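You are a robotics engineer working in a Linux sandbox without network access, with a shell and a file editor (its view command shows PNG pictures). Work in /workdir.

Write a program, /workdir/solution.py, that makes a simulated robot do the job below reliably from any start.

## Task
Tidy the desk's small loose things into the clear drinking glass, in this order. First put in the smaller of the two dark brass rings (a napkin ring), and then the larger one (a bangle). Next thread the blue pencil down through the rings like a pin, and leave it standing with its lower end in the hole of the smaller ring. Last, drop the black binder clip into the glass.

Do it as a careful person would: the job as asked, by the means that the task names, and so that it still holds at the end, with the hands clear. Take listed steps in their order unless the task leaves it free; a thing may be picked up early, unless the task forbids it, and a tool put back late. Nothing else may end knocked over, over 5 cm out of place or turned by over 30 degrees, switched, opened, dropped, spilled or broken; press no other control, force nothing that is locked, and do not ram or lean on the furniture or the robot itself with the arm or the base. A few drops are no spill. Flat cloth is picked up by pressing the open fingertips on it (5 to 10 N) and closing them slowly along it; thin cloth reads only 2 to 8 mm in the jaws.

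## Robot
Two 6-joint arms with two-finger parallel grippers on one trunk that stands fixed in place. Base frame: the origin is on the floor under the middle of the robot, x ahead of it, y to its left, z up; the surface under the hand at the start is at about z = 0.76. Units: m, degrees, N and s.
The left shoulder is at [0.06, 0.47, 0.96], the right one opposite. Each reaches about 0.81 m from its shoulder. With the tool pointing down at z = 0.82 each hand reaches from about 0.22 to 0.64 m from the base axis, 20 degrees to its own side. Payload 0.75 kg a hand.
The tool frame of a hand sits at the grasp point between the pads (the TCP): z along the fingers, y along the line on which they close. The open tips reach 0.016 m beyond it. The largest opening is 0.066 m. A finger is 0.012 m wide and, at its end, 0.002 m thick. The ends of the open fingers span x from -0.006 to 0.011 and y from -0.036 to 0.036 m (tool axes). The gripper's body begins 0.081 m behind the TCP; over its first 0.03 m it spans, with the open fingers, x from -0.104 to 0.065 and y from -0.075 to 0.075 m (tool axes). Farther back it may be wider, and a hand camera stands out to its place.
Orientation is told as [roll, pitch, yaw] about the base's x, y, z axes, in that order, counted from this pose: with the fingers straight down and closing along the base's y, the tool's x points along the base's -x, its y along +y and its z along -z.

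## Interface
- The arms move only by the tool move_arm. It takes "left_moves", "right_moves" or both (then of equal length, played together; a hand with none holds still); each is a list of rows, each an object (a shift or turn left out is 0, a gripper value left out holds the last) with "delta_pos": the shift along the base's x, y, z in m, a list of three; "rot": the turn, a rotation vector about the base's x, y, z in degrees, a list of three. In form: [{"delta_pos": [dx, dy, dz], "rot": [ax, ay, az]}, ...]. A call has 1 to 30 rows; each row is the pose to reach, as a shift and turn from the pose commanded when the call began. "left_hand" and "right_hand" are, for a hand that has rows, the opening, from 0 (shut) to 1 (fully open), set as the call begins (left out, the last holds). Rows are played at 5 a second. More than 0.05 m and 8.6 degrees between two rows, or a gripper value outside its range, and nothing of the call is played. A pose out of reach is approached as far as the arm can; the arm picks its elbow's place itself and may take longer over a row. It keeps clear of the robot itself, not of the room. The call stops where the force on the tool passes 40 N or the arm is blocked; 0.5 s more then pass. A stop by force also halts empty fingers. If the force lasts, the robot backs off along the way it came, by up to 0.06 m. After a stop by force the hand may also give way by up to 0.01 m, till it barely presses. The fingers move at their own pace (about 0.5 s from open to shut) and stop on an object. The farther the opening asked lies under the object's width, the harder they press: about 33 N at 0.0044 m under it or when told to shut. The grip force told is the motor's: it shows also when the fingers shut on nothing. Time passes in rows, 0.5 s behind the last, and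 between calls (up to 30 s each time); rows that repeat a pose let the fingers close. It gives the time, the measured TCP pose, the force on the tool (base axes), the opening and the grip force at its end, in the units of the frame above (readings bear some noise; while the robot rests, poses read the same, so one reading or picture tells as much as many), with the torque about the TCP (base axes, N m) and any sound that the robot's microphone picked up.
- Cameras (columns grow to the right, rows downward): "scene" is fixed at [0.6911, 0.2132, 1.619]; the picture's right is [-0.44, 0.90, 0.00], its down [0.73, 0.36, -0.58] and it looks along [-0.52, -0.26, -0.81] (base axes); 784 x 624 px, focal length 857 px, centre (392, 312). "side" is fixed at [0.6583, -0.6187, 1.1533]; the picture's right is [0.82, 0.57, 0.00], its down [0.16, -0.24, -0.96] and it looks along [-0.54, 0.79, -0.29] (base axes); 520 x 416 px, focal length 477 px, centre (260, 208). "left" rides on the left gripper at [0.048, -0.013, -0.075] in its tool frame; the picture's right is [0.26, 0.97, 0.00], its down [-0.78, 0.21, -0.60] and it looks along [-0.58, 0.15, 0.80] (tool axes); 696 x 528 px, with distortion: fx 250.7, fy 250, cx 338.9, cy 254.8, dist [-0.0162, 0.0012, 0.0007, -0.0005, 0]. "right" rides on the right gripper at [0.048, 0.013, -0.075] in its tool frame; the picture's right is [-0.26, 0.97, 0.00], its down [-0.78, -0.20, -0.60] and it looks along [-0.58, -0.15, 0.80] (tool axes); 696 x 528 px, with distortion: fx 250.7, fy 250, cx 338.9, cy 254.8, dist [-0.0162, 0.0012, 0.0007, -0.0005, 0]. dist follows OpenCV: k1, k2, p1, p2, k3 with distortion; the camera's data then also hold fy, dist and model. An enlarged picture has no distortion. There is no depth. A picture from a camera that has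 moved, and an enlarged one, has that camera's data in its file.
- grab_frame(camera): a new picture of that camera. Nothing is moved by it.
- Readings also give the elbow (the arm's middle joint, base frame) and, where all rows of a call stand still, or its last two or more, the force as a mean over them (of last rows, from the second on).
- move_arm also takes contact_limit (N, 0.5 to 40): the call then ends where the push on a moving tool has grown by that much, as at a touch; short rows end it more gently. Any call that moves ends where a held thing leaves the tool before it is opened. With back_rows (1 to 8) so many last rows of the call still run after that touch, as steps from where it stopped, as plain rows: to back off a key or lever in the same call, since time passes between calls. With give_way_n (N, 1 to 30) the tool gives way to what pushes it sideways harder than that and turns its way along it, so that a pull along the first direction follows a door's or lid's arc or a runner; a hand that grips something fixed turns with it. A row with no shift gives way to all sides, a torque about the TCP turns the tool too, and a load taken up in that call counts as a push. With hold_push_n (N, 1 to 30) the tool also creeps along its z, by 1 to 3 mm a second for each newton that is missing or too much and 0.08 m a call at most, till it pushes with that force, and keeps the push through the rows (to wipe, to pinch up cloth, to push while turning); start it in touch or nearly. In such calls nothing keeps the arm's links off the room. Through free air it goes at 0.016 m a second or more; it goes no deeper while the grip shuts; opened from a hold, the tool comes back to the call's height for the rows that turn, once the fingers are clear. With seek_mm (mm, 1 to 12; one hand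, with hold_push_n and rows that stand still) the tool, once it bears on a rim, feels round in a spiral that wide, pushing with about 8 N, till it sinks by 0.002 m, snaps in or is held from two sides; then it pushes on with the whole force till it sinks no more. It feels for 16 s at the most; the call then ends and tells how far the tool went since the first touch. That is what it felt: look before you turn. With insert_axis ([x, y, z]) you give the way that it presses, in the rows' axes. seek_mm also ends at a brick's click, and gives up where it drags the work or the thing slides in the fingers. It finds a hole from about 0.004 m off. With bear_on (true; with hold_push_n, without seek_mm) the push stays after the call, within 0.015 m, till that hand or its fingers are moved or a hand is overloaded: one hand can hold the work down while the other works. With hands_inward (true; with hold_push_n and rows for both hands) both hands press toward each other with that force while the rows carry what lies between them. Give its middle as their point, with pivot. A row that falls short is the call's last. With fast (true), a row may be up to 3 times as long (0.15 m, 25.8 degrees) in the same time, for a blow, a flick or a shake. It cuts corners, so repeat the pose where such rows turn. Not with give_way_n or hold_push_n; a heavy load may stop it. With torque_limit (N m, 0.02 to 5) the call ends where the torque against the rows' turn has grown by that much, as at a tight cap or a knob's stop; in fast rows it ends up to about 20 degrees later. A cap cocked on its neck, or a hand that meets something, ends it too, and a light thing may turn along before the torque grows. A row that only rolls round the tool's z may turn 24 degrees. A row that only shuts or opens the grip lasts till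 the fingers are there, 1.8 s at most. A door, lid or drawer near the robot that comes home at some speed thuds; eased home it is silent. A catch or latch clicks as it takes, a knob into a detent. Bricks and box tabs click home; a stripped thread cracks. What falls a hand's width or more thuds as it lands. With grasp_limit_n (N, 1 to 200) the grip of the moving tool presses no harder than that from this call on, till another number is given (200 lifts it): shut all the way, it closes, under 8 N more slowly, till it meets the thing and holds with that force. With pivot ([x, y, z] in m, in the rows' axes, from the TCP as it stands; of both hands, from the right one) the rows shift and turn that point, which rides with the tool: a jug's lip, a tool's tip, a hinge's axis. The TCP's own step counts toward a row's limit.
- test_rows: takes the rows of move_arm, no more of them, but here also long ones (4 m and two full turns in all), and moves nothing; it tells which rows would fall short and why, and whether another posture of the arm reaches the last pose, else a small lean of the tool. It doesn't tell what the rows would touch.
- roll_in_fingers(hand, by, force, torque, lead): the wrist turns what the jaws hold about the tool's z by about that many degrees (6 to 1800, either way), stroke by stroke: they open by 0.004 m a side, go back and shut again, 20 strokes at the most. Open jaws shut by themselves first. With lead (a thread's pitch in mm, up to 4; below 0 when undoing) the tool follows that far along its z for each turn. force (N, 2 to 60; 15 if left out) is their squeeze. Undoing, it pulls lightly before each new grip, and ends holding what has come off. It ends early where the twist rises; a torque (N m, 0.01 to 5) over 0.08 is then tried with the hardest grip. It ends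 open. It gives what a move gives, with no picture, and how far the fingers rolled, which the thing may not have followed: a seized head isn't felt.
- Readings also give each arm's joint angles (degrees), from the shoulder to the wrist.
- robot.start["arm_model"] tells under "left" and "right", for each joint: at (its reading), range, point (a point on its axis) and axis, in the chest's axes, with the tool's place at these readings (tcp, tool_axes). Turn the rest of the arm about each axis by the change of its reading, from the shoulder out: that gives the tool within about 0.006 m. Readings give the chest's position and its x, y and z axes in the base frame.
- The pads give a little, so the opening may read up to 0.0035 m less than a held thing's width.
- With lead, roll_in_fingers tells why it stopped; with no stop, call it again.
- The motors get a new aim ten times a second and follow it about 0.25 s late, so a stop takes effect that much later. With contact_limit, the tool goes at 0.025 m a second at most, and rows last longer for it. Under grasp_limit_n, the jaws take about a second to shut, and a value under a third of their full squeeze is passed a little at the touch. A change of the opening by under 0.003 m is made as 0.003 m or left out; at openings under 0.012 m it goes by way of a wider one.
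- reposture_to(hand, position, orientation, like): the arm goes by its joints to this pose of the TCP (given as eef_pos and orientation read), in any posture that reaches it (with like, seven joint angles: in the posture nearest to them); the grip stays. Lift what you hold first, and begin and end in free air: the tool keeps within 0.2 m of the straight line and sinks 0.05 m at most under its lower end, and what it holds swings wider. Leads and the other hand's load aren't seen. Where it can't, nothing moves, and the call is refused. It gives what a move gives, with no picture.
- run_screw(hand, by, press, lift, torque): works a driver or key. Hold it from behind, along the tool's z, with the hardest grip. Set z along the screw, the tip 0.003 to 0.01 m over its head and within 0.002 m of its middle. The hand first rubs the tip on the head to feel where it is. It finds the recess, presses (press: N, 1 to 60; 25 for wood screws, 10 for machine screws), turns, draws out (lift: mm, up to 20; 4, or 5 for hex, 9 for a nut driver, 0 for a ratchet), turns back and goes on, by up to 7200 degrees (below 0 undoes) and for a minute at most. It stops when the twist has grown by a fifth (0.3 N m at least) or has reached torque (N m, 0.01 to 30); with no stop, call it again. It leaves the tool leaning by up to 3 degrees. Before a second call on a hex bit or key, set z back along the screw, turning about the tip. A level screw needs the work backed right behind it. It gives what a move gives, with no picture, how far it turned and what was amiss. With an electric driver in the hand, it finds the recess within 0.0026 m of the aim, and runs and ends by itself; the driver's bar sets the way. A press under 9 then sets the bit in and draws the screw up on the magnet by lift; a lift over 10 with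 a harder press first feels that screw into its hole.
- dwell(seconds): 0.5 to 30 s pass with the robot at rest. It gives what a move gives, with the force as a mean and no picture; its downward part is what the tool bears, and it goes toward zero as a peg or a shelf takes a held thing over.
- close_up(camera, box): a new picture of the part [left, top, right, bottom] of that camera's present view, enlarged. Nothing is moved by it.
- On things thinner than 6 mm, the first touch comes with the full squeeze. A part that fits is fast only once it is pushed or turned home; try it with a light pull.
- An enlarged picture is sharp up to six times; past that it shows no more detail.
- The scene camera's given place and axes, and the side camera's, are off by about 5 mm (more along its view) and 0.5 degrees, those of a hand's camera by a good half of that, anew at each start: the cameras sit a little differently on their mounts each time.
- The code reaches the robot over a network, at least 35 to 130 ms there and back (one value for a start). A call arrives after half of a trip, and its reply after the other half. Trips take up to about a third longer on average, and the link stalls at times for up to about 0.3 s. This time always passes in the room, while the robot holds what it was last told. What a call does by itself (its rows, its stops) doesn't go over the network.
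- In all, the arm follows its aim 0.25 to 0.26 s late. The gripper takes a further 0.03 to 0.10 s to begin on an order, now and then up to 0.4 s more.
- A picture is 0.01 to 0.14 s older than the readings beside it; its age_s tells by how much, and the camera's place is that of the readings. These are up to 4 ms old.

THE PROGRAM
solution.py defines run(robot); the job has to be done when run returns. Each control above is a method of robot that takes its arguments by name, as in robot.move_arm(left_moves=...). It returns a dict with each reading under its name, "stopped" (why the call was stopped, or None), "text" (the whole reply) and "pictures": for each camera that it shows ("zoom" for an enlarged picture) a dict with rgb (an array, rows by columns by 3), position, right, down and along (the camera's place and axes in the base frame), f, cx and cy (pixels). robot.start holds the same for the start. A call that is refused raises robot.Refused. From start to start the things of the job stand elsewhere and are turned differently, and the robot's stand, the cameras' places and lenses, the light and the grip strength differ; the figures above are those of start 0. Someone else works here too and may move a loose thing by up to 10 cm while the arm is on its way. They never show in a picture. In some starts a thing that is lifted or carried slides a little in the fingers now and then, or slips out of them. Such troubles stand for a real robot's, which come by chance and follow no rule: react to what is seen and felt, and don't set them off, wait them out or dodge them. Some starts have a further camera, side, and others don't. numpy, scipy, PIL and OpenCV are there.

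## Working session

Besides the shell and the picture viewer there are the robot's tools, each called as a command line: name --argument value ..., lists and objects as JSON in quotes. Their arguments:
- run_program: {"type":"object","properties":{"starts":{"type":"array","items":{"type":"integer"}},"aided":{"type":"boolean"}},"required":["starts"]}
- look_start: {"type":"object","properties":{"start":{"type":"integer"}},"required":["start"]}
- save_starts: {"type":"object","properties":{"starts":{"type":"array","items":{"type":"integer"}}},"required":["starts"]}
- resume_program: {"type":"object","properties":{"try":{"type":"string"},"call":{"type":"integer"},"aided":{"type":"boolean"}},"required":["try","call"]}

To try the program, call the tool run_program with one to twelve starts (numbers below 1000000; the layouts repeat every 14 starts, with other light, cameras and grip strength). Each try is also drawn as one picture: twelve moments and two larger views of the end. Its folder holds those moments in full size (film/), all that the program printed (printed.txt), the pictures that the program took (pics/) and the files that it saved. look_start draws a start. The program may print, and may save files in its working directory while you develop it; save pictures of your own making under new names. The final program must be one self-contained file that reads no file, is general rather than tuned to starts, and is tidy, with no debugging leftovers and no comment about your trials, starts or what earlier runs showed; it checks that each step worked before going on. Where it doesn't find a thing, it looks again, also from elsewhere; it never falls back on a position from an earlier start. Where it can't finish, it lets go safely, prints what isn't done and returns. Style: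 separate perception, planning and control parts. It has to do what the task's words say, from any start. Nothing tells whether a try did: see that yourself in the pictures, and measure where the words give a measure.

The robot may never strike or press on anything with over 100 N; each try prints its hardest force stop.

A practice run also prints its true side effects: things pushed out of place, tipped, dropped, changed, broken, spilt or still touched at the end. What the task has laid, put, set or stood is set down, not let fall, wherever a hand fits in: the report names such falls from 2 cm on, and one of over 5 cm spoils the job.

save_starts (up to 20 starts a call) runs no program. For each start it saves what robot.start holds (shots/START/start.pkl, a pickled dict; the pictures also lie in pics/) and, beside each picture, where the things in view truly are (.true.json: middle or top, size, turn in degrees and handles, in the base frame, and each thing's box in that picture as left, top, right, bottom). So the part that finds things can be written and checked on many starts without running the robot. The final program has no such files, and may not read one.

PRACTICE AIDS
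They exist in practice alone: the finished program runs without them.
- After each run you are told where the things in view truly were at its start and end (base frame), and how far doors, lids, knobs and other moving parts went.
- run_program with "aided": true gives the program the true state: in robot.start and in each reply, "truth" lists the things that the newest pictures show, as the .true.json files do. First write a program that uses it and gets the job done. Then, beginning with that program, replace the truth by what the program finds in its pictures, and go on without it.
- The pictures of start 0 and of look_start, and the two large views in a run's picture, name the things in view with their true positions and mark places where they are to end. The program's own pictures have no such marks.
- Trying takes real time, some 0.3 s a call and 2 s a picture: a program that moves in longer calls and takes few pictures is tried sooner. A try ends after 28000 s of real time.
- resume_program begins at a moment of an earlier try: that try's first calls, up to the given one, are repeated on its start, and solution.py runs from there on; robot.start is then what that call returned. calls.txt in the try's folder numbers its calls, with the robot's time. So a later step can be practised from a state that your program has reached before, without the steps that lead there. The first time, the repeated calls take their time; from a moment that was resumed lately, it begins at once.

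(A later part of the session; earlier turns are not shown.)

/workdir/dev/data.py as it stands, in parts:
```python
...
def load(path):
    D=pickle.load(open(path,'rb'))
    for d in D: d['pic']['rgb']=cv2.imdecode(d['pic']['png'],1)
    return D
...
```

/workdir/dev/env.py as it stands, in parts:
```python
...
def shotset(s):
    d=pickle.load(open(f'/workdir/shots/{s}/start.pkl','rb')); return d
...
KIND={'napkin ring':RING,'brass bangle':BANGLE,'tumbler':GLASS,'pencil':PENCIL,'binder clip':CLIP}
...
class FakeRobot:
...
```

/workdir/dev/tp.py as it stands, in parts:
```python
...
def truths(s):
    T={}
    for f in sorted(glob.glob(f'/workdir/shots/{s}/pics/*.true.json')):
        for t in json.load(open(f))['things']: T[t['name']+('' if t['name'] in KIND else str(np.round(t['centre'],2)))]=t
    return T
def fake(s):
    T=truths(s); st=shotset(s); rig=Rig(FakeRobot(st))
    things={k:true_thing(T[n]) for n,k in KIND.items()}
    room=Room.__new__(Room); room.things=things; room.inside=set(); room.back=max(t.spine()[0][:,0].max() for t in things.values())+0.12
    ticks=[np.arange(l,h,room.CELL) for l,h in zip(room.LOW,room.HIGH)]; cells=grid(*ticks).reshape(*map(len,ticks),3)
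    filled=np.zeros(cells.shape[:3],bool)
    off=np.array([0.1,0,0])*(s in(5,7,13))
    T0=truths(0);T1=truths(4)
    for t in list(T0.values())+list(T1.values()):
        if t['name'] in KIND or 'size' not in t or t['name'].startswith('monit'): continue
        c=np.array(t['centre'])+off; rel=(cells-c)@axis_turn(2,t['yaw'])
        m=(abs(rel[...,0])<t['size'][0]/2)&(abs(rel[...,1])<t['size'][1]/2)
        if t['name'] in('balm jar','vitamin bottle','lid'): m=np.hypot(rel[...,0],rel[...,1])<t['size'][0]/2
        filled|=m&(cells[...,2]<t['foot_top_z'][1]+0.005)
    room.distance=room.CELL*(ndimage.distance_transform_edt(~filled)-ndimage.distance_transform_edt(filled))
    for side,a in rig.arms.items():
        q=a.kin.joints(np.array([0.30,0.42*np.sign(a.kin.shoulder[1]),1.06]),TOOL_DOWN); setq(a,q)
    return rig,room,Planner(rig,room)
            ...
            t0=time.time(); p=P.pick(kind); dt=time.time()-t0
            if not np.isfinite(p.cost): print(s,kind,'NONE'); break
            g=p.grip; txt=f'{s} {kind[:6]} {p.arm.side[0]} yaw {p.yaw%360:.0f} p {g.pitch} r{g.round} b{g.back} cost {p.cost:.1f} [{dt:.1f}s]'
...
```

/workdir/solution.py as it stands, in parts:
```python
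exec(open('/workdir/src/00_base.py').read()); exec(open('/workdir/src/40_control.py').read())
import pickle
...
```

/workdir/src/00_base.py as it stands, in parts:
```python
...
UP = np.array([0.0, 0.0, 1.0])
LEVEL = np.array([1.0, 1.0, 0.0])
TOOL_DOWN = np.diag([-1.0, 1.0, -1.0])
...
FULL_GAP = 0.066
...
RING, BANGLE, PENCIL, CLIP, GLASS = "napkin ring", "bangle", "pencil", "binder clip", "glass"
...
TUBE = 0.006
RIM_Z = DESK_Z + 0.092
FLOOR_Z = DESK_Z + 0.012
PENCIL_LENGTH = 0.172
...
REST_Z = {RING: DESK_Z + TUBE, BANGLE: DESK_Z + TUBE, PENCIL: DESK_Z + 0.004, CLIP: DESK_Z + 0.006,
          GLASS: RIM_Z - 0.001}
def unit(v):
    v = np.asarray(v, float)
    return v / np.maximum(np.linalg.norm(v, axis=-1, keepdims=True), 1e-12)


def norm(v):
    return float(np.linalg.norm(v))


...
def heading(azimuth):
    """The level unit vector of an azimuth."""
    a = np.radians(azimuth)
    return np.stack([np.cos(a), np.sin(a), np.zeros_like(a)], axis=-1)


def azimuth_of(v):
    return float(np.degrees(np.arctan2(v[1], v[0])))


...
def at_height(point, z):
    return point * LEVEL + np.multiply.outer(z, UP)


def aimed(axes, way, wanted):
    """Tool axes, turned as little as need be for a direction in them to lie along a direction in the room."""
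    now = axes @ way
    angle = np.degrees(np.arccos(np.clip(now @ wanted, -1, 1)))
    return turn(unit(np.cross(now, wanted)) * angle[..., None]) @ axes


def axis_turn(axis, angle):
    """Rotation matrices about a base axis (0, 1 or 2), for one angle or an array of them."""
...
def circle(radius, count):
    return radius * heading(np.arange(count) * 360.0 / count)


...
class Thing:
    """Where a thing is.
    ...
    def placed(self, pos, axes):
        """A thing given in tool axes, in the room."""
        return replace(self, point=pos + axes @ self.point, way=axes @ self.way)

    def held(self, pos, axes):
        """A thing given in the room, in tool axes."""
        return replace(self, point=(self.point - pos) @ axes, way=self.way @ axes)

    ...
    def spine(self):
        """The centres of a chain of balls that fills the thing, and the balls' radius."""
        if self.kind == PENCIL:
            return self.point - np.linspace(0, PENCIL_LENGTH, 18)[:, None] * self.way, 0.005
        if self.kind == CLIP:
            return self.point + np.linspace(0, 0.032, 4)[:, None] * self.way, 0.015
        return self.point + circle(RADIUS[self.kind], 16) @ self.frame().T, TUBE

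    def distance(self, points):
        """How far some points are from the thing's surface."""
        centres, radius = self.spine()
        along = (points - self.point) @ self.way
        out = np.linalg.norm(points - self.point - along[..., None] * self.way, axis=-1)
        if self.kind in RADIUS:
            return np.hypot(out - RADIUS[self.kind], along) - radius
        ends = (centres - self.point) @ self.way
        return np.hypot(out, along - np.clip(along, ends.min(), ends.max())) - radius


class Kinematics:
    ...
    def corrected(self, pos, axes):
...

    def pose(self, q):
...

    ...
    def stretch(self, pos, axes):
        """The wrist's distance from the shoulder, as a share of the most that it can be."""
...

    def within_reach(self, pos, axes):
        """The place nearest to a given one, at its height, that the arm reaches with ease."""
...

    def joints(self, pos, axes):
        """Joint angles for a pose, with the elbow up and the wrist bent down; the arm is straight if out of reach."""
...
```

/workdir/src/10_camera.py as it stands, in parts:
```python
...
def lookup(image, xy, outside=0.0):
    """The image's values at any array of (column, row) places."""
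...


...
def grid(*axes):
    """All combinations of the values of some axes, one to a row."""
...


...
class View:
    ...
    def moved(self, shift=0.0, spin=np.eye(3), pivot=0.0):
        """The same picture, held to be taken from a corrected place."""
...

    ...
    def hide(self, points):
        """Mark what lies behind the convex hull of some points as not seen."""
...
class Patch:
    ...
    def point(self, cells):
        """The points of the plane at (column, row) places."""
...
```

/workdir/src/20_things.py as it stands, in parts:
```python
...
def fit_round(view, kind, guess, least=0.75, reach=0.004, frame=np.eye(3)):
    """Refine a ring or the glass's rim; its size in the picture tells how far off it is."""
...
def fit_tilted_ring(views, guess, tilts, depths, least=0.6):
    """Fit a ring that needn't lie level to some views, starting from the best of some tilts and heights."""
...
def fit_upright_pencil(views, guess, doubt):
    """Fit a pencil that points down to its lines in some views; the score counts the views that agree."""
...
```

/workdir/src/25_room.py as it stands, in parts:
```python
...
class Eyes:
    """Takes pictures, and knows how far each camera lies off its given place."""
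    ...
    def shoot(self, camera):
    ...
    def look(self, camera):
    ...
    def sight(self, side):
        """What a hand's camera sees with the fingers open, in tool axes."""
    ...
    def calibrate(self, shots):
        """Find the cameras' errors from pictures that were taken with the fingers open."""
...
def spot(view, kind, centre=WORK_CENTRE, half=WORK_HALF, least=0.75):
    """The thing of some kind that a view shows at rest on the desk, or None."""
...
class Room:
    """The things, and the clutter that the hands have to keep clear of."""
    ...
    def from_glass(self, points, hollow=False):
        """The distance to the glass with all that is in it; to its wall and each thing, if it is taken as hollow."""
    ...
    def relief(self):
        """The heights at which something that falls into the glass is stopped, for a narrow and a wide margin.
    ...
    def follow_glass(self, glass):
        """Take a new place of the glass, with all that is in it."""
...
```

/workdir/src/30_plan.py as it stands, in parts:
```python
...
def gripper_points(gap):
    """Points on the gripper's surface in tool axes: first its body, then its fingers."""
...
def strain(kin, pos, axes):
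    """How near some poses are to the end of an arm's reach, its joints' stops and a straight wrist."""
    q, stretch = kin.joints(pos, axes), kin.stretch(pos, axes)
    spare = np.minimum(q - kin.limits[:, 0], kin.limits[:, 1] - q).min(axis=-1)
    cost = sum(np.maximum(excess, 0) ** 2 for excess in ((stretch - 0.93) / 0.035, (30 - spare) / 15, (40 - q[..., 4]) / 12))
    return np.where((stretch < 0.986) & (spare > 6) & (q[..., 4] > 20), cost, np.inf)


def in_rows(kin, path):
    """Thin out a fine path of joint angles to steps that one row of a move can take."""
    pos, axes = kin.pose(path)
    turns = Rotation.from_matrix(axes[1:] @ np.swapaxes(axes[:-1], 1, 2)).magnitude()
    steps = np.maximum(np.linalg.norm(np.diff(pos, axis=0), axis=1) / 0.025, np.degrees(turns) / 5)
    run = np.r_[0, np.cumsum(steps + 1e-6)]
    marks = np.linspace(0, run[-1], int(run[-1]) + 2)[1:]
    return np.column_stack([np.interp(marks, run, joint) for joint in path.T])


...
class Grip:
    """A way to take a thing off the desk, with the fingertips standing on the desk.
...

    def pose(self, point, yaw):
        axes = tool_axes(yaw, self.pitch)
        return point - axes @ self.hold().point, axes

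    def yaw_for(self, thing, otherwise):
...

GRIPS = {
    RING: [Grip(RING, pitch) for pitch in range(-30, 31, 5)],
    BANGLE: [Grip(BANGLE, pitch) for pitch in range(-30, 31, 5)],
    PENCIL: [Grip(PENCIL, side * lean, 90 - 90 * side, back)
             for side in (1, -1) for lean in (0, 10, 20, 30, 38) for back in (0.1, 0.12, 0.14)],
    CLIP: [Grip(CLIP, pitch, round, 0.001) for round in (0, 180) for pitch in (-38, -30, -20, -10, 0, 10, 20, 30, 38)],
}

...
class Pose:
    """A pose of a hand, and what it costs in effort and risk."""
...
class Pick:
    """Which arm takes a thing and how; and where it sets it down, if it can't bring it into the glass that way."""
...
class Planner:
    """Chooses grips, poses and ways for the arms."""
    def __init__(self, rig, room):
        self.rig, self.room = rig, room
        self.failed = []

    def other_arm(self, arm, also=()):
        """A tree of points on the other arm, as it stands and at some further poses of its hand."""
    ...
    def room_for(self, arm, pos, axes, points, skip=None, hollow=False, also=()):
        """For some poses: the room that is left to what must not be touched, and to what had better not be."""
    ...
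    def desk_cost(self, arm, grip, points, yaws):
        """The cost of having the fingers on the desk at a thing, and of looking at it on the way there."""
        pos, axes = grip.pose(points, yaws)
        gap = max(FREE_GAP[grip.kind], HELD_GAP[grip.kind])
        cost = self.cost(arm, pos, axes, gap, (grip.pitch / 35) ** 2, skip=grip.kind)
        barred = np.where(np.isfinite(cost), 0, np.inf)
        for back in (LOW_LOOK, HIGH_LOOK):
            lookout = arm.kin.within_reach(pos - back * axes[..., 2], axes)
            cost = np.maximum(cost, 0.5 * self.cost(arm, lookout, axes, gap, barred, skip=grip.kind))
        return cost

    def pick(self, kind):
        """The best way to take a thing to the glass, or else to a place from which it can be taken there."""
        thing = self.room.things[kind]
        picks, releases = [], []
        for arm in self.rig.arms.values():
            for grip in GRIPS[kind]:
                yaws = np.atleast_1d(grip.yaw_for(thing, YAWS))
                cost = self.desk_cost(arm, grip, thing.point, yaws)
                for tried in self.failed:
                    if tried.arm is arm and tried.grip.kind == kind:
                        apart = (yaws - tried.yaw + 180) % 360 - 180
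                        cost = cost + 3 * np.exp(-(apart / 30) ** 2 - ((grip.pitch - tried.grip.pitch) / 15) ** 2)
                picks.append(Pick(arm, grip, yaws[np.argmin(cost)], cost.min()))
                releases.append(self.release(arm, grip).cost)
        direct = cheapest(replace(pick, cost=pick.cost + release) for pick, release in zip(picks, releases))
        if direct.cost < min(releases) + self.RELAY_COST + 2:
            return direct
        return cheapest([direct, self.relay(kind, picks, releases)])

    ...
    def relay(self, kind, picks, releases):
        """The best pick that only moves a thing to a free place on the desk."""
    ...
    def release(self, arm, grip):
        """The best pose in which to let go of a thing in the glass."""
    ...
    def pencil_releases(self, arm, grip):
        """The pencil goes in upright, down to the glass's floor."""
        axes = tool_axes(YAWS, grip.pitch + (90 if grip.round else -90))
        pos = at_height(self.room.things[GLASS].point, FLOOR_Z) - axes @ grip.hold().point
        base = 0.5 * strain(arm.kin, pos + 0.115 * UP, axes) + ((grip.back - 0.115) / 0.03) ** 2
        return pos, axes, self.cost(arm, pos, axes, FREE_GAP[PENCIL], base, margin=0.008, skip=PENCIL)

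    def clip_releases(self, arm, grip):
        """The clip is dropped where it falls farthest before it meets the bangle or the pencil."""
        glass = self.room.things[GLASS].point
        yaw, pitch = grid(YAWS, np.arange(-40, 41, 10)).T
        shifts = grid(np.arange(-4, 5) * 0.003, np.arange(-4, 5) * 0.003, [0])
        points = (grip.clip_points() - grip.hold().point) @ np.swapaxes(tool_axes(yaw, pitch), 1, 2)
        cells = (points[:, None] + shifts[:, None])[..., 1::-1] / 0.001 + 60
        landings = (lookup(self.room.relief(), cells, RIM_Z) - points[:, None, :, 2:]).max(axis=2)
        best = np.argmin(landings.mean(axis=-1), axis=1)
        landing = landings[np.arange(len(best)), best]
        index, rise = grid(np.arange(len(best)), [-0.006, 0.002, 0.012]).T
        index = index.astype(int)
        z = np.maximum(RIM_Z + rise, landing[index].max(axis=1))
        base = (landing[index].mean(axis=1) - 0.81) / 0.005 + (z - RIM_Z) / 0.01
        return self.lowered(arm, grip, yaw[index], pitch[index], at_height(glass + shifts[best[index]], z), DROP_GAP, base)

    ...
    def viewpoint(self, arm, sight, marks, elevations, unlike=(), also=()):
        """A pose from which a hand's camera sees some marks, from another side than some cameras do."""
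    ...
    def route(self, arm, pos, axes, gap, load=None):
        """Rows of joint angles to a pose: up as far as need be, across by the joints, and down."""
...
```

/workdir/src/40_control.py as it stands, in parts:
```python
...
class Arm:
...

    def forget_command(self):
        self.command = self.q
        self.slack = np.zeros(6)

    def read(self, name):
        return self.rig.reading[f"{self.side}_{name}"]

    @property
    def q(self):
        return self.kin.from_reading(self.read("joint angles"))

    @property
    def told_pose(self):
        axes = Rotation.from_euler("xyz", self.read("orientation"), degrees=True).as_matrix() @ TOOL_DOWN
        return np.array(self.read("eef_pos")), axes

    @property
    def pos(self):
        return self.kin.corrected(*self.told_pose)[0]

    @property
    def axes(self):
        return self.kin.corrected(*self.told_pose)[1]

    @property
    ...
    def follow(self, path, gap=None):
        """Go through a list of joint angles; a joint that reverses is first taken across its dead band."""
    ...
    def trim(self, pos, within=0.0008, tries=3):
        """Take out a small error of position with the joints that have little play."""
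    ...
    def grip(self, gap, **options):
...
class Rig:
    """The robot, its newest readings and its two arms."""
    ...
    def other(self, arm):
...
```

```bash
cd /workdir; python - <<'E'
p='dev/tp.py'; s=open(p).read()
a=s.index("    off=np.array"); b=s.index("        m=(abs")
s=s[:a]+'''    balm=lambda T:next((np.array(t['centre']) for t in T.values() if t['name']=='balm jar'),np.array([0.54,0.07,0.781]))
    T0=truths(0);T1=truths(4)
    for t,off in [(t,balm(T)-balm(X)) for X in (T0,T1) for t in X.values()]:
        if t['name'] in KIND or 'size' not in t or t['name'].startswith('monit'): continue
        c=np.array(t['centre'])+off; rel=(cells-c)@axis_turn(2,t['yaw'])
'''+s[b:]
open(p,'w').write(s)
p='src/30_plan.py'; s=open(p).read()
s=s.replace('''    PENCIL: [Grip(PENCIL, side * lean, 90 - 90 * side, back)
             for side in (1, -1) for lean in (0, 10, 20, 30, 38) for back in (0.1, 0.12, 0.14)],
    CLIP: [Grip(CLIP, pitch, round, 0.001) for round in (0, 180) for pitch in (-38, -30, -20, -10, 0, 10, 20, 30, 38)],
''','''    PENCIL: [Grip(PENCIL, *row) for row in grid(LEANS, [0, 180], [0.035, 0.07, 0.1, 0.12, 0.14])],
    CLIP: [Grip(CLIP, *row) for row in grid(LEANS, [0, 180], [0.001])],
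''')
s=s.replace("GRIPS = {","LEANS = [-38, -30, -20, -10, 0, 10, 20, 30, 38]\nGRIPS = {")
s=s.replace('''        base = 0.5 * strain(arm.kin, pos + 0.115 * UP, axes) + ((grip.back - 0.115) / 0.03) ** 2
''','''        base = 0.5 * strain(arm.kin, pos + 0.115 * UP, axes) + ((grip.back - 0.115) / 0.03) ** 2
        base = base if grip.back >= 0.1 else base + np.inf
''')
s=s.replace('''        landings = (lookup(self.room.relief(), cells, RIM_Z)''','''        landings = (lookup(self.relief, cells, RIM_Z)''')
s=s.replace('''        thing = self.room.things[kind]
        picks, releases = [], []
''','''        thing = self.room.things[kind]
        self.relief = self.room.relief()
        picks, releases = [], []
''').replace("        self.failed = []\n","        self.failed = []\n        self.relief = None\n")
open(p,'w').write(s)
E
sed -i "s/if not np.isfinite(p.cost): print(s,kind,'NONE'); break/if not np.isfinite(p.cost): print(s,kind,'NONE'); break/" dev/tp.py
(python dev/tp.py 0 1 2 3 4 5 6 > /tmp/a.txt 2>&1 &  python dev/tp.py 7 8 9 10 11 12 13 > /tmp/b.txt 2>&1; wait); cat /tmp/a.txt /tmp/b.txt | grep -v -e napkin
```

```text
0 bangle r yaw 330 p -20 r0.0 b0.0 cost 1.2 [0.5s] rel (60, 10) z 0.840 c 0.8
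0 pencil l yaw 253 p 0.0 r180.0 b0.12 cost 2.6 [0.7s] rel (350, 90) z 0.772 c 0.6
0 binder r yaw 284 p -38.0 r180.0 b0.001 cost 7.4 [4.4s] rel (90, 40) z 0.854 c 4.5
1 bangle l yaw 90 p -30 r0.0 b0.0 cost 2.3 [0.5s] rel (300, 0) z 0.840 c 0.3
1 pencil l yaw 1 p -10.0 r180.0 b0.14 cost 2.5 [0.9s] rel (260, 80) z 0.772 c 0.7
1 binder r yaw 266 p -10.0 r0.0 b0.001 cost 4.1 [4.6s] rel (110, 40) z 0.854 c 4.0
2 bangle r yaw 0 p -5 r0.0 b0.0 cost 2.4 [0.4s] rel (60, 25) z 0.846 c 2.4
2 pencil l yaw 357 p 10.0 r180.0 b0.035 cost 7.4 [1.0s] RELAY [0.26 0.04 0.76] -120
2 pencil l yaw 60 p -10.0 r180.0 b0.12 cost 0.5 [0.7s] rel (350, 80) z 0.772 c 0.3
2 binder r yaw 116 p 20.0 r180.0 b0.001 cost 8.1 [3.8s] rel (270, -40) z 0.864 c 6.5
3 bangle r yaw 270 p -5 r0.0 b0.0 cost 3.0 [0.4s] rel (60, 25) z 0.846 c 2.5
3 pencil l yaw 76 p 0.0 r180.0 b0.12 cost 0.7 [0.6s] rel (0, 90) z 0.772 c 0.5
3 binder l yaw 284 p 38.0 r0.0 b0.001 cost 41.2 [3.9s] rel (210, -40) z 0.854 c 4.4
4 bangle r yaw 280 p -10 r0.0 b0.0 cost 2.8 [0.5s] rel (60, 20) z 0.846 c 2.3
4 pencil l yaw 174 p 30.0 r0.0 b0.14 cost 2.7 [0.5s] rel (50, -60) z 0.772 c 0.7
4 binder r yaw 270 p -38.0 r0.0 b0.001 cost 7.7 [3.8s] rel (40, 30) z 0.854 c 5.3
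5 bangle r yaw 160 p -15 r0.0 b0.0 cost 1.6 [0.3s] rel (50, 15) z 0.840 c 1.4
5 pencil l yaw 330 p 10.0 r0.0 b0.12 cost 0.4 [0.5s] rel (160, -80) z 0.772 c 0.3
5 binder clip NONE
6 bangle r yaw 190 p -10 r0.0 b0.0 cost 2.1 [0.9s] rel (60, 20) z 0.846 c 2.0
6 pencil l yaw 98 p 0.0 r180.0 b0.12 cost 1.9 [0.8s] rel (10, 90) z 0.772 c 0.6
6 binder r yaw 93 p 38.0 r0.0 b0.001 cost 6.1 [3.9s] rel (210, -40) z 0.854 c 4.4
7 bangle r yaw 350 p 25 r0.0 b0.0 cost 1.0 [0.5s] rel (200, -5) z 0.840 c 0.4
7 pencil l yaw 334 p 20.0 r180.0 b0.07 cost 8.9 [1.1s] RELAY [0.26 0.08 0.76] -120
7 pencil l yaw 240 p 10.0 r0.0 b0.12 cost 0.4 [0.9s] rel (90, -80) z 0.772 c 0.3
7 binder r yaw 39 p 30.0 r0.0 b0.001 cost 7.9 [4.0s] rel (200, -40) z 0.854 c 5.7
8 bangle l yaw 130 p -30 r0.0 b0.0 cost 2.5 [0.4s] rel (170, 0) z 0.840 c 0.4
8 pencil l yaw 275 p 0.0 r180.0 b0.12 cost 1.0 [0.7s] rel (0, 90) z 0.772 c 0.6
8 binder r yaw 296 p -20.0 r180.0 b0.001 cost 12.9 [4.1s] RELAY [0.3  0.04 0.77] 90
8 binder l yaw 90 p -10.0 r0.0 b0.001 cost 4.2 [3.5s] rel (0, 40) z 0.854 c 4.2
9 bangle r yaw 130 p -20 r0.0 b0.0 cost 1.5 [0.5s] rel (70, 10) z 0.840 c 1.2
9 pencil l yaw 176 p 10.0 r0.0 b0.12 cost 0.6 [0.8s] rel (90, -80) z 0.772 c 0.3
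9 binder r yaw 12 p 38.0 r0.0 b0.001 cost 7.3 [4.3s] rel (290, -40) z 0.864 c 4.9
10 bangle r yaw 80 p 0 r0.0 b0.0 cost 3.1 [0.3s] rel (60, 30) z 0.852 c 3.1
10 pencil l yaw 168 p 0.0 r180.0 b0.12 cost 0.6 [0.7s] rel (0, 90) z 0.772 c 0.6
10 binder r yaw 67 p 30.0 r0.0 b0.001 cost 8.4 [3.4s] rel (210, -40) z 0.864 c 6.1
11 bangle r yaw 260 p -10 r0.0 b0.0 cost 2.1 [0.5s] rel (70, 20) z 0.846 c 2.0
11 pencil l yaw 201 p 0.0 r180.0 b0.035 cost 7.4 [0.9s] RELAY [0.26 0.   0.76] 120
11 pencil r yaw 120 p 10.0 r0.0 b0.12 cost 0.4 [0.9s] rel (270, -80) z 0.772 c 0.3
11 binder r yaw 47 p 10.0 r0.0 b0.001 cost 8.7 [3.6s] rel (30, 40) z 0.864 c 7.6
12 bangle r yaw 190 p -5 r0.0 b0.0 cost 2.4 [0.4s] rel (60, 25) z 0.846 c 2.4
12 pencil l yaw 85 p 10.0 r0.0 b0.12 cost 1.3 [0.6s] rel (100, -80) z 0.772 c 0.3
12 binder l yaw 172 p 10.0 r180.0 b0.001 cost 6.9 [4.2s] rel (70, -40) z 0.854 c 4.6
13 bangle r yaw 40 p 20 r0.0 b0.0 cost 1.6 [0.4s] rel (210, -10) z 0.840 c 0.9
13 pencil l yaw 91 p 0.0 r180.0 b0.12 cost 0.5 [0.7s] rel (350, 90) z 0.772 c 0.5
13 binder clip NONE
```

```bash
cd /workdir; cat > /tmp/d.py <<'E'
__name__='x'
exec(open('/workdir/dev/tp.py').read())
for s,hi in((13,30),(5,230),(3,240)):
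    rig,room,P=fake(s); G=room.things[GLASS].point; high=heading(hi)
    room.things[RING]=Thing(RING,at_height(G,0.778)); room.things[BANGLE]=Thing(BANGLE,at_height(G,0.834),unit(UP-0.577*high))
    tip=at_height(G-0.008*high,FLOOR_Z); room.things[PENCIL]=Thing(PENCIL,tip,unit(tip-at_height(G+0.0155*high,0.849))); room.inside={RING,BANGLE,PENCIL}
    th=room.things[CLIP]; print(s,th,G); P.relief=room.relief()
    for a in rig.arms.values():
        for g in GRIPS[CLIP]:
            y=np.atleast_1d(g.yaw_for(th,0)); pos,axes=g.pose(th.point,y); st=strain(a.kin,pos,axes)[0]
            if np.isfinite(st): print(' ',a.side,g.pitch,g.round,'strain %.1f'%st,np.ravel(P.room_for(a,pos,axes,gripper_points(0.05),CLIP)),P.desk_cost(a,g,th.point,y),P.release(a,g).cost)
E
python /tmp/d.py
```

```text
13 Thing(kind='binder clip', point=array([0.5436, 0.0332, 0.766 ]), way=array([0.9272, 0.3746, 0.    ]), score=0.0) [0.36  0.026 0.851]
5 Thing(kind='binder clip', point=array([ 0.5275, -0.0688,  0.766 ]), way=array([-0.9986,  0.0523,  0.    ]), score=0.0) [0.43  0.    0.851]
  right -38.0 0.0 strain 0.7 [-0.0268  0.08  ] [inf] 5.205908083289696
  right -30.0 0.0 strain 0.9 [-0.0136  0.08  ] [inf] 4.367437867860085
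  right -20.0 0.0 strain 1.4 [-0.0061  0.0712] [inf] 4.092865365776534
  right 20.0 180.0 strain 1.5 [-0.0085  0.0626] [inf] 4.944486198858532
  right 30.0 180.0 strain 0.9 [-0.0111  0.08  ] [inf] 5.331255150954224
  right 38.0 180.0 strain 0.8 [-0.0237  0.08  ] [inf] 5.287411007578286
3 Thing(kind='binder clip', point=array([0.5263, 0.023 , 0.766 ]), way=array([ 0.2419, -0.9703,  0.    ]), score=0.0) [0.396 0.072 0.851]
  left -38.0 180.0 strain 1.1 [ 0.0003 -0.024 ] [38.5688] 3.9315294369978466
  left -30.0 180.0 strain 1.3 [ 0.0019 -0.024 ] [35.6813] 5.604408271869598
  left -20.0 180.0 strain 3.2 [ 0.001 -0.016] [38.5987] 8.467253509814041
  left 30.0 0.0 strain 1.4 [ 0.0007 -0.024 ] [37.6738] 5.604408271869572
  left 38.0 0.0 strain 1.1 [ 0.0013 -0.024 ] [36.8458] 3.932093104866538
```

```bash
cd /workdir; cat > /tmp/d.py <<'E'
__name__='x'
exec(open('/workdir/dev/tp.py').read())
for s in range(20):
    st=shotset(s); rig=Rig(FakeRobot(st)); print(s,st['chest position'],rig.arms['right'].kin.shoulder,rig.arms['left'].kin.shoulder)
rig,room,P=fake(13); th=room.things[CLIP]; a=rig.arms['right']
for g in GRIPS[CLIP][-4:]:
    pos,axes=g.pose(th.point,g.yaw_for(th,0)); print(g,pos,a.kin.stretch(pos,axes),a.kin.joints(pos,axes))
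E
python /tmp/d.py
```

```text
0 [-0.0001, -0.0001, 0.9599] [ 0.06 -0.47  0.96] [0.06 0.47 0.96]
1 [-0.0001, -0.0001, 0.9598] [ 0.06 -0.47  0.96] [0.06 0.47 0.96]
2 [-0.0, -0.0, 0.9601] [ 0.06 -0.47  0.96] [0.06 0.47 0.96]
3 [0.0002, 0.0001, 0.9598] [ 0.06 -0.47  0.96] [0.06 0.47 0.96]
4 [-0.0002, -0.0002, 0.9601] [ 0.06 -0.47  0.96] [0.06 0.47 0.96]
5 [-0.0, 0.0, 0.9599] [ 0.06 -0.47  0.96] [0.06 0.47 0.96]
6 [-0.0001, -0.0001, 0.9599] [ 0.06 -0.47  0.96] [0.06 0.47 0.96]
7 [0.0002, 0.0, 0.9599] [ 0.06 -0.47  0.96] [0.06 0.47 0.96]
8 [0.0001, -0.0, 0.96] [ 0.06 -0.47  0.96] [0.06 0.47 0.96]
9 [-0.0001, -0.0002, 0.9599] [ 0.06 -0.47  0.96] [0.06 0.47 0.96]
10 [-0.0001, -0.0001, 0.9599] [ 0.06 -0.47  0.96] [0.06 0.47 0.96]
11 [0.0, -0.0002, 0.96] [ 0.06 -0.47  0.96] [0.06 0.47 0.96]
12 [0.0, 0.0001, 0.96] [ 0.06 -0.47  0.96] [0.06 0.47 0.96]
13 [-0.0, -0.0001, 0.9598] [ 0.06 -0.47  0.96] [0.06 0.47 0.96]
14 [-0.0001, 0.0, 0.9599] [ 0.06 -0.47  0.96] [0.06 0.47 0.96]
15 [0.0001, 0.0001, 0.96] [ 0.06 -0.47  0.96] [0.06 0.47 0.96]
16 [-0.0001, 0.0, 0.9599] [ 0.06 -0.47  0.96] [0.06 0.47 0.96]
17 [0.0001, 0.0, 0.9599] [ 0.06 -0.47  0.96] [0.06 0.47 0.96]
18 [0.0001, -0.0, 0.9599] [ 0.06 -0.47  0.96] [0.06 0.47 0.96]
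19 [0.0001, -0.0001, 0.9599] [ 0.06 -0.47  0.96] [0.06 0.47 0.96]
Grip(kind='binder clip', pitch=np.float64(30.0), round=np.float64(0.0), back=np.float64(0.001)) [0.539  0.0313 0.778 ] 0.9967409535651913 [ 50.21    75.0314  20.4992 -16.0876  58.5318  33.4791]
Grip(kind='binder clip', pitch=np.float64(30.0), round=np.float64(180.0), back=np.float64(0.001)) [0.5465 0.0343 0.778 ] 1.3090868007917607 [  43.0941   77.6142   14.8688   11.4882  115.3748 -156.5495]
Grip(kind='binder clip', pitch=np.float64(38.0), round=np.float64(0.0), back=np.float64(0.001)) [0.5372 0.0306 0.7777] 0.9612871777554094 [ 51.3756  65.3724  43.2358 -27.6839  40.5443  45.6576]
Grip(kind='binder clip', pitch=np.float64(38.0), round=np.float64(180.0), back=np.float64(0.001)) [0.5482 0.0351 0.7777] 1.348271307515716 [  42.4617   78.7087   14.8688   14.6644  121.7708 -155.7705]
```

```bash
cd /workdir; python - <<'E'
p='src/30_plan.py'; s=open(p).read()
a=s.index("    spare = np.minimum(q"); b=s.index("def in_rows")
s=s[:a]+'''    spare = np.minimum(q - kin.limits[:, 0], kin.limits[:, 1] - q)
    shoulder, rolls = spare[..., 1], spare[..., [0, 3, 4, 5]].min(axis=-1)
    excesses = (stretch - 0.93) / 0.035, (8 - shoulder) / 4, (30 - rolls) / 15, (40 - q[..., 4]) / 12
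    cost = sum(np.maximum(excess, 0) ** 2 for excess in excesses)
    return np.where((stretch < 0.986) & (shoulder > 2) & (rolls > 6) & (q[..., 4] > 20), cost, np.inf)


'''+s[b:]
s=s.replace("grid(LEANS, [0, 180], [0.001])],","grid(LEANS, [-25, -12, 0, 12, 25, 155, 168, 180, 192, 205], [0.001])],")
s=s.replace('''    def pose(self, point, yaw):''','''    @property
    def askew(self):
        return abs((self.round + 90) % 180 - 90)

    @property
    def serves(self):
        """Whether a thing held so can go into the glass, and not just to another place on the desk."""
        return not self.askew and (self.kind != PENCIL or self.back >= 0.1)

    def pose(self, point, yaw):''')
s=s.replace("        base = base if grip.back >= 0.1 else base + np.inf\n","")
s=s.replace("releases.append(self.release(arm, grip).cost)","releases.append(self.release(arm, grip).cost if grip.serves else np.inf)")
s=s.replace("(grip.pitch / 35) ** 2, skip","(grip.pitch / 35) ** 2 + (grip.askew / 15) ** 2, skip")
open(p,'w').write(s)
E
(python dev/tp.py 0 1 2 3 4 5 6 > /tmp/a.txt 2>&1 &  python dev/tp.py 7 8 9 10 11 12 13 > /tmp/b.txt 2>&1; wait); cat /tmp/a.txt /tmp/b.txt | grep -e binder -e NONE -e Err
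```

```text
0 binder r yaw 284 p -38.0 r180.0 b0.001 cost 6.3 [4.1s] rel (340, 40) z 0.854 c 4.1
1 binder r yaw 266 p -10.0 r0.0 b0.001 cost 7.1 [4.1s] rel (100, 40) z 0.864 c 7.0
2 binder r yaw 116 p 20.0 r180.0 b0.001 cost 6.9 [3.5s] rel (270, -40) z 0.864 c 6.5
3 binder r yaw 259 p -38.0 r25.0 b0.001 cost 19.1 [4.2s] RELAY [0.26 0.   0.77] -30
3 binder l yaw 330 p -10.0 r0.0 b0.001 cost 4.3 [4.0s] rel (230, 40) z 0.854 c 4.1
4 binder r yaw 270 p -30.0 r0.0 b0.001 cost 6.6 [4.1s] rel (80, 30) z 0.864 c 5.8
5 binder r yaw 189 p -10.0 r-12.0 b0.001 cost 14.1 [4.5s] RELAY [ 0.3  -0.04  0.77] -180
5 binder l yaw 180 p -10.0 r0.0 b0.001 cost 4.5 [3.9s] rel (240, 40) z 0.854 c 4.3
6 binder r yaw 93 p 38.0 r0.0 b0.001 cost 5.7 [4.1s] rel (210, -40) z 0.854 c 4.4
7 binder r yaw 39 p 30.0 r0.0 b0.001 cost 7.4 [4.2s] rel (200, -40) z 0.854 c 5.7
8 binder r yaw 116 p 10.0 r0.0 b0.001 cost 9.9 [3.4s] rel (30, 40) z 0.864 c 8.4
9 binder r yaw 12 p 0.0 r0.0 b0.001 cost 6.1 [3.9s] rel (100, 40) z 0.864 c 6.0
10 binder r yaw 67 p 10.0 r0.0 b0.001 cost 7.9 [3.4s] rel (90, 40) z 0.864 c 7.7
11 binder r yaw 47 p 10.0 r0.0 b0.001 cost 7.9 [3.9s] rel (30, 40) z 0.864 c 7.6
12 binder l yaw 172 p 10.0 r180.0 b0.001 cost 5.8 [4.2s] rel (70, -40) z 0.854 c 4.6
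13 binder r yaw 22 p 38.0 r0.0 b0.001 cost 9.1 [4.0s] rel (290, -40) z 0.854 c 4.2
```

```bash
cd /workdir; cat > src/27_watch.py <<'E'


class Watch:
    """Keeps the room's things up to date from new pictures."""

    def __init__(self, eyes, room):
        self.eyes, self.room = eyes, room

    def glance(self):
        """Follow whatever has moved on the desk, as far as the scene camera shows it."""
        view = self.eyes.look("scene")
        for kind in SURE.keys() - self.room.inside:
            known = self.room.things.get(kind)
            thing = known and spot(view, kind, known.middle(), (0.025, 0.025)) or spot(view, kind)
            if thing is None or known and known.apart(thing) < 0.012:
                continue
            if kind == GLASS:
                self.room.follow_glass(thing)
            elif self.room.from_glass(thing.middle()) > 0:
                self.room.things[kind] = thing

    def thing(self, side, kind):
        """The thing that a hand is over, from that hand's camera; or None."""
        known = self.room.things[kind]
        view = self.eyes.look(side)
        return spot(view, kind, known.middle(), (0.03, 0.03), 0.5) or spot(view, kind, known.middle(), (0.13, 0.13))

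    def glass(self, side, load=None):
        """Take the glass's place from a hand's camera. Gives the view and how far the place changed, or None."""
        view = self.eyes.look(side)
        if load:
            for centre in load.spine()[0]:
                view.hide(centre + (load.spine()[1] + 0.003) * circle(1.0, 10) @ view.axes.T)
        known = self.room.things[GLASS]
        glass = spot(view, GLASS, known.point, (0.025, 0.025), 0.45) or spot(view, GLASS, known.point, (0.13, 0.13))
        return glass and (view, self.room.follow_glass(glass))

    def fixed_views(self):
        """Those views of the fixed cameras that show the glass, each shifted so as to show it where it is held to be."""
        known, views = self.room.things[GLASS], []
        for camera in self.eyes.fixed:
            view = self.eyes.look(camera)
            glass = fit_round(view, GLASS, known.point, 0.6, 0.016, np.eye(3) if camera == "scene" else None)
            miss = known.point - glass.point
            ray = unit(known.point - view.position)
            if glass.score > SURE[GLASS]:
                views.append(view.moved(miss - (miss @ ray) * ray))
        return views
E
python - <<'E'
p='/workdir/src/00_base.py'; s=open(p).read()
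s=s.replace('''    def distance(self, points):''','''    def middle(self):
        return self.point - (self.kind == PENCIL) * PENCIL_LENGTH / 2 * self.way

    def apart(self, other):
        """How far the parts of a thing on the desk lie from where they do in another sighting, at most."""
        return float(np.linalg.norm((self.spine()[0] - other.spine()[0])[:, :2], axis=1).max())

    def distance(self, points):''')
open(p,'w').write(s)
p='/workdir/src/27_watch.py'; s=open(p).read()
s=s.replace('''        for camera in self.eyes.fixed:
            view = self.eyes.look(camera)
            glass = fit_round(view, GLASS, known.point, 0.6, 0.016, np.eye(3) if camera == "scene" else None)
''','''        for camera in ["scene"]:
            view = self.eyes.look(camera)
            glass = fit_round(view, GLASS, known.point, 0.6, 0.016)
''')
open(p,'w').write(s)
E
cat > src/50_job.py <<'E'


# ======================================================================================
# The job
# ======================================================================================

ORDER = (RING, BANGLE, PENCIL, CLIP)
SURVEY = ((0.31, 0.2, 1.04), (0.47, 0.2, 1.04))
PARK = (0.3, 0.42, 1.06)


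class Trouble(Exception):
    """A step did not work out."""


def own_side(arm, place):
    return np.array(place) * [1, np.sign(arm.kin.shoulder[1]), 1]


class Job:
    def __init__(self, robot):
        self.rig = Rig(robot)
        self.eyes = Eyes(self.rig)
        self.room = self.watch = self.planner = None

    def survey(self):
        shots = list(self.eyes.first)
        for place in SURVEY:
            for arm in self.rig.arms.values():
                arm.follow(in_rows(arm.kin, np.linspace(arm.q, arm.kin.joints(own_side(arm, place), TOOL_DOWN), 40)))
            shots += [self.eyes.shoot(camera) for camera in (*self.rig.arms, "scene")]
        things = self.eyes.calibrate(shots)
        self.room = Room([self.eyes.corrected(shot) for shot in shots], things)
        self.watch, self.planner = Watch(self.eyes, self.room), Planner(self.rig, self.room)

    def travel(self, arm, pos, axes, gap=None, load=None):
        rows = self.planner.route(arm, pos, axes, gap or arm.gap, load)
        if rows is None:
            raise Trouble("no free way")
        arm.follow(rows, gap)

    def park(self, *arms):
        for arm in arms or self.rig.arms.values():
            if norm(arm.pos - own_side(arm, PARK)) > 0.03:
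                self.travel(arm, own_side(arm, PARK), TOOL_DOWN)

    def check_hold(self, arm, kind):
        if abs(arm.gap - HELD_GAP[kind]) > {PENCIL: 0.0045}.get(kind, 0.009):
            raise Trouble(f"the {kind} is not in the fingers")

    def approach(self, pick):
        arm, grip, kind = pick.arm, pick.grip, pick.grip.kind
        planned = thing = self.room.things[kind]
        for back in (HIGH_LOOK, LOW_LOOK, LOW_LOOK, LOW_LOOK):
            pos, axes = grip.pose(thing.point, grip.yaw_for(thing, pick.yaw))
            lookout = arm.kin.within_reach(pos - back * axes[:, 2], axes)
            if back == HIGH_LOOK:
                self.travel(arm, lookout, axes, FREE_GAP[kind])
            else:
                arm.line(lookout, axes)
            before, thing = thing, self.watch.thing(arm.side, kind)
            if thing is None:
                raise Trouble(f"the {kind} is not where it was")
            self.room.things[kind] = thing
            if thing.apart(planned) > 0.03:
                raise Trouble(f"the {kind} has moved")
            if back == LOW_LOOK and thing.apart(before) < 0.005:
                return grip.pose(thing.point, grip.yaw_for(thing, pick.yaw))
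        raise Trouble(f"the {kind} does not lie still")

    def touch_down(self, arm, pos, axes):
        arm.line(pos + 0.02 * UP, axes)
        arm.trim(pos + 0.02 * UP)
        arm.line(pos + 0.002 * UP, step=0.007)
        for _ in range(4):
            height = arm.pos[2]
            arm.line(at_height(arm.pos, height - 0.005))
            if height - arm.pos[2] < 0.0025:
                return
        raise Trouble("the desk was not felt")

    def rise(self, arm, height):
        arm.line(arm.kin.within_reach(arm.pos + height * UP, arm.axes), step=0.012)

    def take(self, pick):
        arm, kind = pick.arm, pick.grip.kind
        self.touch_down(arm, *self.approach(pick))
        arm.grip(SQUEEZE_GAP[kind])
        self.check_hold(arm, kind)
        self.rise(arm, 0.03)
        self.check_hold(arm, kind)

    def set_down(self, pick):
        arm, kind, hold = pick.arm, pick.grip.kind, pick.grip.hold()
        self.travel(arm, arm.kin.within_reach(pick.relay.pos + 0.04 * UP, pick.relay.axes), pick.relay.axes, load=hold)
        self.check_hold(arm, kind)
        self.touch_down(arm, pick.relay.pos, pick.relay.axes)
        arm.grip(FREE_GAP[kind])
        self.room.things[kind] = hold.placed(pick.relay.pos, pick.relay.axes)
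        self.rise(arm, 0.04)

    def glass_lookout(self, arm, axes, back):
        return arm.kin.within_reach(self.room.things[GLASS].point - axes @ [0.022, 0, back], axes)

    def hover(self, arm, grip):
        hold = grip.hold()
        for _ in range(3):
            release, planned = self.planner.release(arm, grip), self.room.things[GLASS]
            if not np.isfinite(release.cost):
                raise Trouble("no way into the glass")
            low = 0.095 if grip.kind == CLIP else 0.07
            for back in (0.12, low, low, low):
                lookout = self.glass_lookout(arm, release.axes, back)
                if back > low:
                    self.travel(arm, lookout, release.axes, load=hold)
                else:
                    arm.line(lookout, release.axes)
                self.check_hold(arm, grip.kind)
                seen = self.watch.glass(arm.side, hold.placed(arm.pos, arm.axes))
                if seen is None:
                    raise Trouble("the glass is not where it was")
                shift = self.room.things[GLASS].point - planned.point
                if norm(shift) > 0.025:
                    break
                if back == low and seen[1] < 0.004:
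                    return replace(release, pos=release.pos + shift * LEVEL + (self.room.things[GLASS].point[2] - REST_Z[GLASS]) * UP)
        raise Trouble("the glass does not stand still")

    def put_in(self, pick):
        arm, grip, kind = pick.arm, pick.grip, pick.grip.kind
        release = self.hover(arm, grip)
        centres, radius = grip.hold().placed(release.pos, release.axes).spine()
        clear = self.room.things[GLASS].point[2] + 0.012 + radius - centres[:, 2].min()
        for height in (clear, clear / 2):
            arm.line(release.pos + height * UP, release.axes, step=0.01)
            arm.trim(release.pos + height * UP)
        arm.line(release.pos, step=0.006)
        self.check_hold(arm, kind)
        arm.grip(DROP_GAP if kind == CLIP else FREE_GAP[kind])
        self.room.things[kind] = grip.hold().placed(arm.pos, arm.axes)
        self.rise(arm, clear)
        arm.line(self.glass_lookout(arm, release.axes, 0.1), release.axes)
        views = [self.watch.glass(arm.side)[0]]
        self.park(arm)
        views += self.watch.fixed_views()
        glass = self.room.things[GLASS].point
        if kind == RING:
            found = fit_round(views[0], RING, glass + (FLOOR_Z + TUBE - REST_Z[GLASS]) * UP, 0.5, 0.012)
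        elif kind == BANGLE:
            found = fit_tilted_ring(views, Thing(kind, glass), np.arange(-70, 71, 10), np.arange(-0.03, 0.011, 0.004))
        else:
            found = self.room.things[kind]
        self.room.things[kind] = found
        self.room.inside.add(kind)

    def see_pencil(self, observer, guess):
        before = self.room.things[GLASS].point
        seen = self.watch.glass(observer.side)
        if seen is None:
            raise Trouble("the glass is not where it was")
        return fit_upright_pencil([seen[0], *self.watch.fixed_views()], guess, 0.008)

    def steer(self, arm, hold, tip, way, step=0.015):
        axes = aimed(arm.axes, hold.way, way)
        arm.line(tip - axes @ hold.point, axes, step)

    def thread(self, pick):
        arm, grip, observer = pick.arm, pick.grip, self.rig.other(pick.arm)
        things, hold = self.room.things, grip.hold()
        release = self.planner.release(arm, grip)
        self.travel(arm, release.pos + 0.115 * UP, release.axes, load=hold)
        self.check_hold(arm, PENCIL)
        rim = things[GLASS].spine()[0]
        marks = np.vstack([rim, np.linspace(things[RING].point, things[GLASS].point + 0.1 * UP, 16)])
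        view = self.planner.viewpoint(observer, self.eyes.sight(observer.side), marks, (25, 40, 55),
                                      [self.eyes.first[0].view.position], [(release.pos, release.axes)])
        self.travel(observer, view.pos, view.axes, FULL_GAP)

        def line(height):
            way = unit(things[RING].point * 0.5 + at_height(things[BANGLE].point, things[RING].point[2]) * 0.5 - things[BANGLE].point)
            return things[BANGLE].point + way * (things[GLASS].point[2] - REST_Z[GLASS] + height - things[BANGLE].point[2]) / way[2], way

        for height in (RIM_Z + 0.015, RIM_Z - 0.03, FLOOR_Z + 0.022, FLOOR_Z + 0.002):
            hold = self.see_pencil(observer, hold.placed(arm.pos, arm.axes)).held(arm.pos, arm.axes)
            self.steer(arm, hold, *line(height))
        pencil = self.see_pencil(observer, hold.placed(arm.pos, arm.axes))
        hold = pencil.held(arm.pos, arm.axes)
        high = -unit(things[BANGLE].way * LEVEL * np.sign(things[BANGLE].way[2]))
        self.steer(arm, hold, pencil.point, unit(-UP - 0.15 * high))
        arm.grip(FREE_GAP[PENCIL])
        pencil = hold.placed(arm.pos, arm.axes)
        arm.line(arm.pos - 0.07 * arm.axes[:, 2])
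        things[PENCIL] = pencil
        self.room.inside.add(PENCIL)
        self.park(arm)
        things[PENCIL] = self.see_pencil(observer, pencil)
        self.park(observer)

    def do(self, kind):
        for _ in range(5):
            self.park()
            self.watch.glance()
            pick = self.planner.pick(kind)
            try:
                self.take(pick)
            except Trouble as trouble:
                print(trouble)
                pick.arm.grip(FREE_GAP[kind])
                self.rise(pick.arm, 0.04)
                continue
            if pick.relay:
                self.set_down(pick)
            else:
                return (self.thread if kind == PENCIL else self.put_in)(pick)


def run(robot):
    job = Job(robot)
    job.survey()
    for kind in ORDER:
        job.do(kind)
E
cat > dev/tail.py <<'E'


# ---- development only
import pickle, time, traceback
np.set_printoptions(precision=4, suppress=True, linewidth=200)
_log = open('log.txt', 'w'); _rec = []; _truth = {}; _job = [None]
_KIND = {'napkin ring': RING, 'brass bangle': BANGLE, 'tumbler': GLASS, 'pencil': PENCIL, 'binder clip': CLIP}
def _yp(axes):
    yaw = azimuth_of(axes[:, 1]) - 90
    return f'yaw {yaw % 360:.0f} p {np.degrees(np.arctan2(axes[:, 2] @ heading(yaw), -axes[2, 2])):.0f}'
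def _f(x):
    if isinstance(x, Thing): return f'<{x.kind[:6]} {x.point.round(4)} {x.way.round(2)} s{x.score:.2f}>'
    if isinstance(x, Arm): return x.side
    if isinstance(x, Grip): return f'G({x.kind[:6]} p{x.pitch:.0f} r{x.round:.0f} b{x.back})'
    if isinstance(x, Pick): return f'Pick({x.arm and x.arm.side} {_f(x.grip)} yaw {x.yaw:.0f} c{x.cost:.1f} relay {_f(x.relay)})'
    if isinstance(x, Pose): return f'Pose({_f(x.pos)} {_f(x.axes)} c{x.cost:.1f})'
    if isinstance(x, View): return 'view'
    if isinstance(x, np.ndarray): return _yp(x) if x.shape == (3, 3) else str(x.round(4)) if x.size < 7 else f'arr{x.shape}'
    if isinstance(x, (list, tuple)): return '[' + ' '.join(map(_f, x)) + ']'
    if isinstance(x, float): return f'{x:.4f}'
    return str(x)[:60]
def _say(*a):
    j = _job[0]
    print(f'{j.rig.reading["clock"]:6.1f}' if j else '', *a, file=_log, flush=True)
def _wrap(owner, name, state=False, top=False):
    g = globals()
    fn = g[name] if owner is None else getattr(owner, name)
    def w(*a, **k):
        if top and _depth[0]: return fn(*a, **k)
        _depth[0] += owner is Planner
        try: r = fn(*a, **k)
        except Exception as e:
            _say(name, '!!', type(e).__name__, e); raise
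        finally: _depth[0] -= owner is Planner
        arm = next((x.arm if isinstance(x, Pick) else x for x in a if isinstance(x, (Arm, Pick))), None)
        _say(name, _f([x for x in a[owner is not None:] if not isinstance(x, (View, list))]), '->', _f(r), f'| {arm.pos.round(4)} gap {arm.gap:.4f} F {np.round(arm.read("wrist_force"))}' if state and arm else '')
        return r
    if owner is None: g[name] = w
    else: setattr(owner, name, w)
_depth = [0]
for _n in ('pick', 'release', 'viewpoint'): _wrap(Planner, _n, top=True)
for _n in ('travel', 'touch_down', 'check_hold', 'steer', 'rise'):
    if hasattr(Job, _n): _wrap(Job, _n, state=True)
for _n in ('trim', 'grip'): _wrap(Arm, _n, state=True)
for _n in ('thing', 'glass', 'fixed_views'): _wrap(Watch, _n)
for _n in ('fit_tilted_ring', 'fit_upright_pencil'): _wrap(None, _n)
_look = Eyes.look
def _keep(self, camera):
    v = _look(self, camera); _rec.append((camera, _job[0].rig.reading['clock'], v, dict(_truth), dict(_job[0].room.things) if _job[0].room else {}))
    _say('  pic', len(_rec) - 1, camera); return v
Eyes.look = _keep
class _Robot:
    def __init__(s, r): s.r = r; s.start = r.start; s.Refused = r.Refused; s.n = 0
    def move_arm(s, **k):
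        s.n += 1; r = s.r.move_arm(**k)
        if r['stopped']: _say('STOPPED call', s.n, r['stopped'])
        if 'sound' in r['text'].lower() or 'thud' in r['text'] or 'clink' in r['text']: _say('TEXT', [l for l in r['text'].split('\n') if 'ound' in l or 'thud' in l])
        return r
    def grab_frame(s, **k):
        s.n += 1; r = s.r.grab_frame(**k)
        for t in r.get('truth') or []:
            if t['name'] in _KIND:
                new = (t['centre'], t['yaw'], t['tilt'])
                if _truth.get(t['name']) != new: _say('  TRUE', t['name'], *new)
                _truth[t['name']] = new
        return r
_init = Job.__init__
def _newinit(self, robot): _init(self, robot); _job[0] = self
Job.__init__ = _newinit
_run = run
def run(robot):
    t0 = time.process_time()
    try: _run(_Robot(robot))
    except Exception: _say(traceback.format_exc()); print(traceback.format_exc()[-600:])
    j = _job[0]
    if j and j.room: _say('END', _f(list(j.room.things.values())), j.room.inside, 'cpu', round(time.process_time() - t0))
    out = []
    for cam, t, v, tr, th in _rec:
        d = dict(v.__dict__); g = j.eyes.gains[cam]
        d['rgb'] = cv2.imencode('.png', np.clip(np.round(v.rgb / g), 0, 255).astype(np.uint8))[1]; d['clear'] = cv2.imencode('.png', v.clear.astype(np.uint8))[1]
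        out.append(dict(cam=cam, t=t, view=d, gains=g, truth=tr, things={k: (x.point, x.way) for k, x in th.items()}))
    pickle.dump(out, open('rec.pkl', 'wb'))
E
cat > dev/mk.sh <<'E'
#!/bin/sh
cd /workdir; if [ "$1" = final ]; then cat src/*.py > solution.py; else cat src/*.py dev/tail.py > solution.py; fi; python -c "import ast;ast.parse(open('solution.py').read())"; python -m pyflakes solution.py 2>/dev/null | head
E
chmod +x dev/mk.sh; dev/mk.sh; python -c "
import pickle;print(list(pickle.load(open('/workdir/shots/0/start.pkl','rb'))['pictures']))"; python -c "exec(open('/workdir/solution.py').read())"; rm -f log.txt
```

```text
['scene', 'right', 'left', 'side']
```

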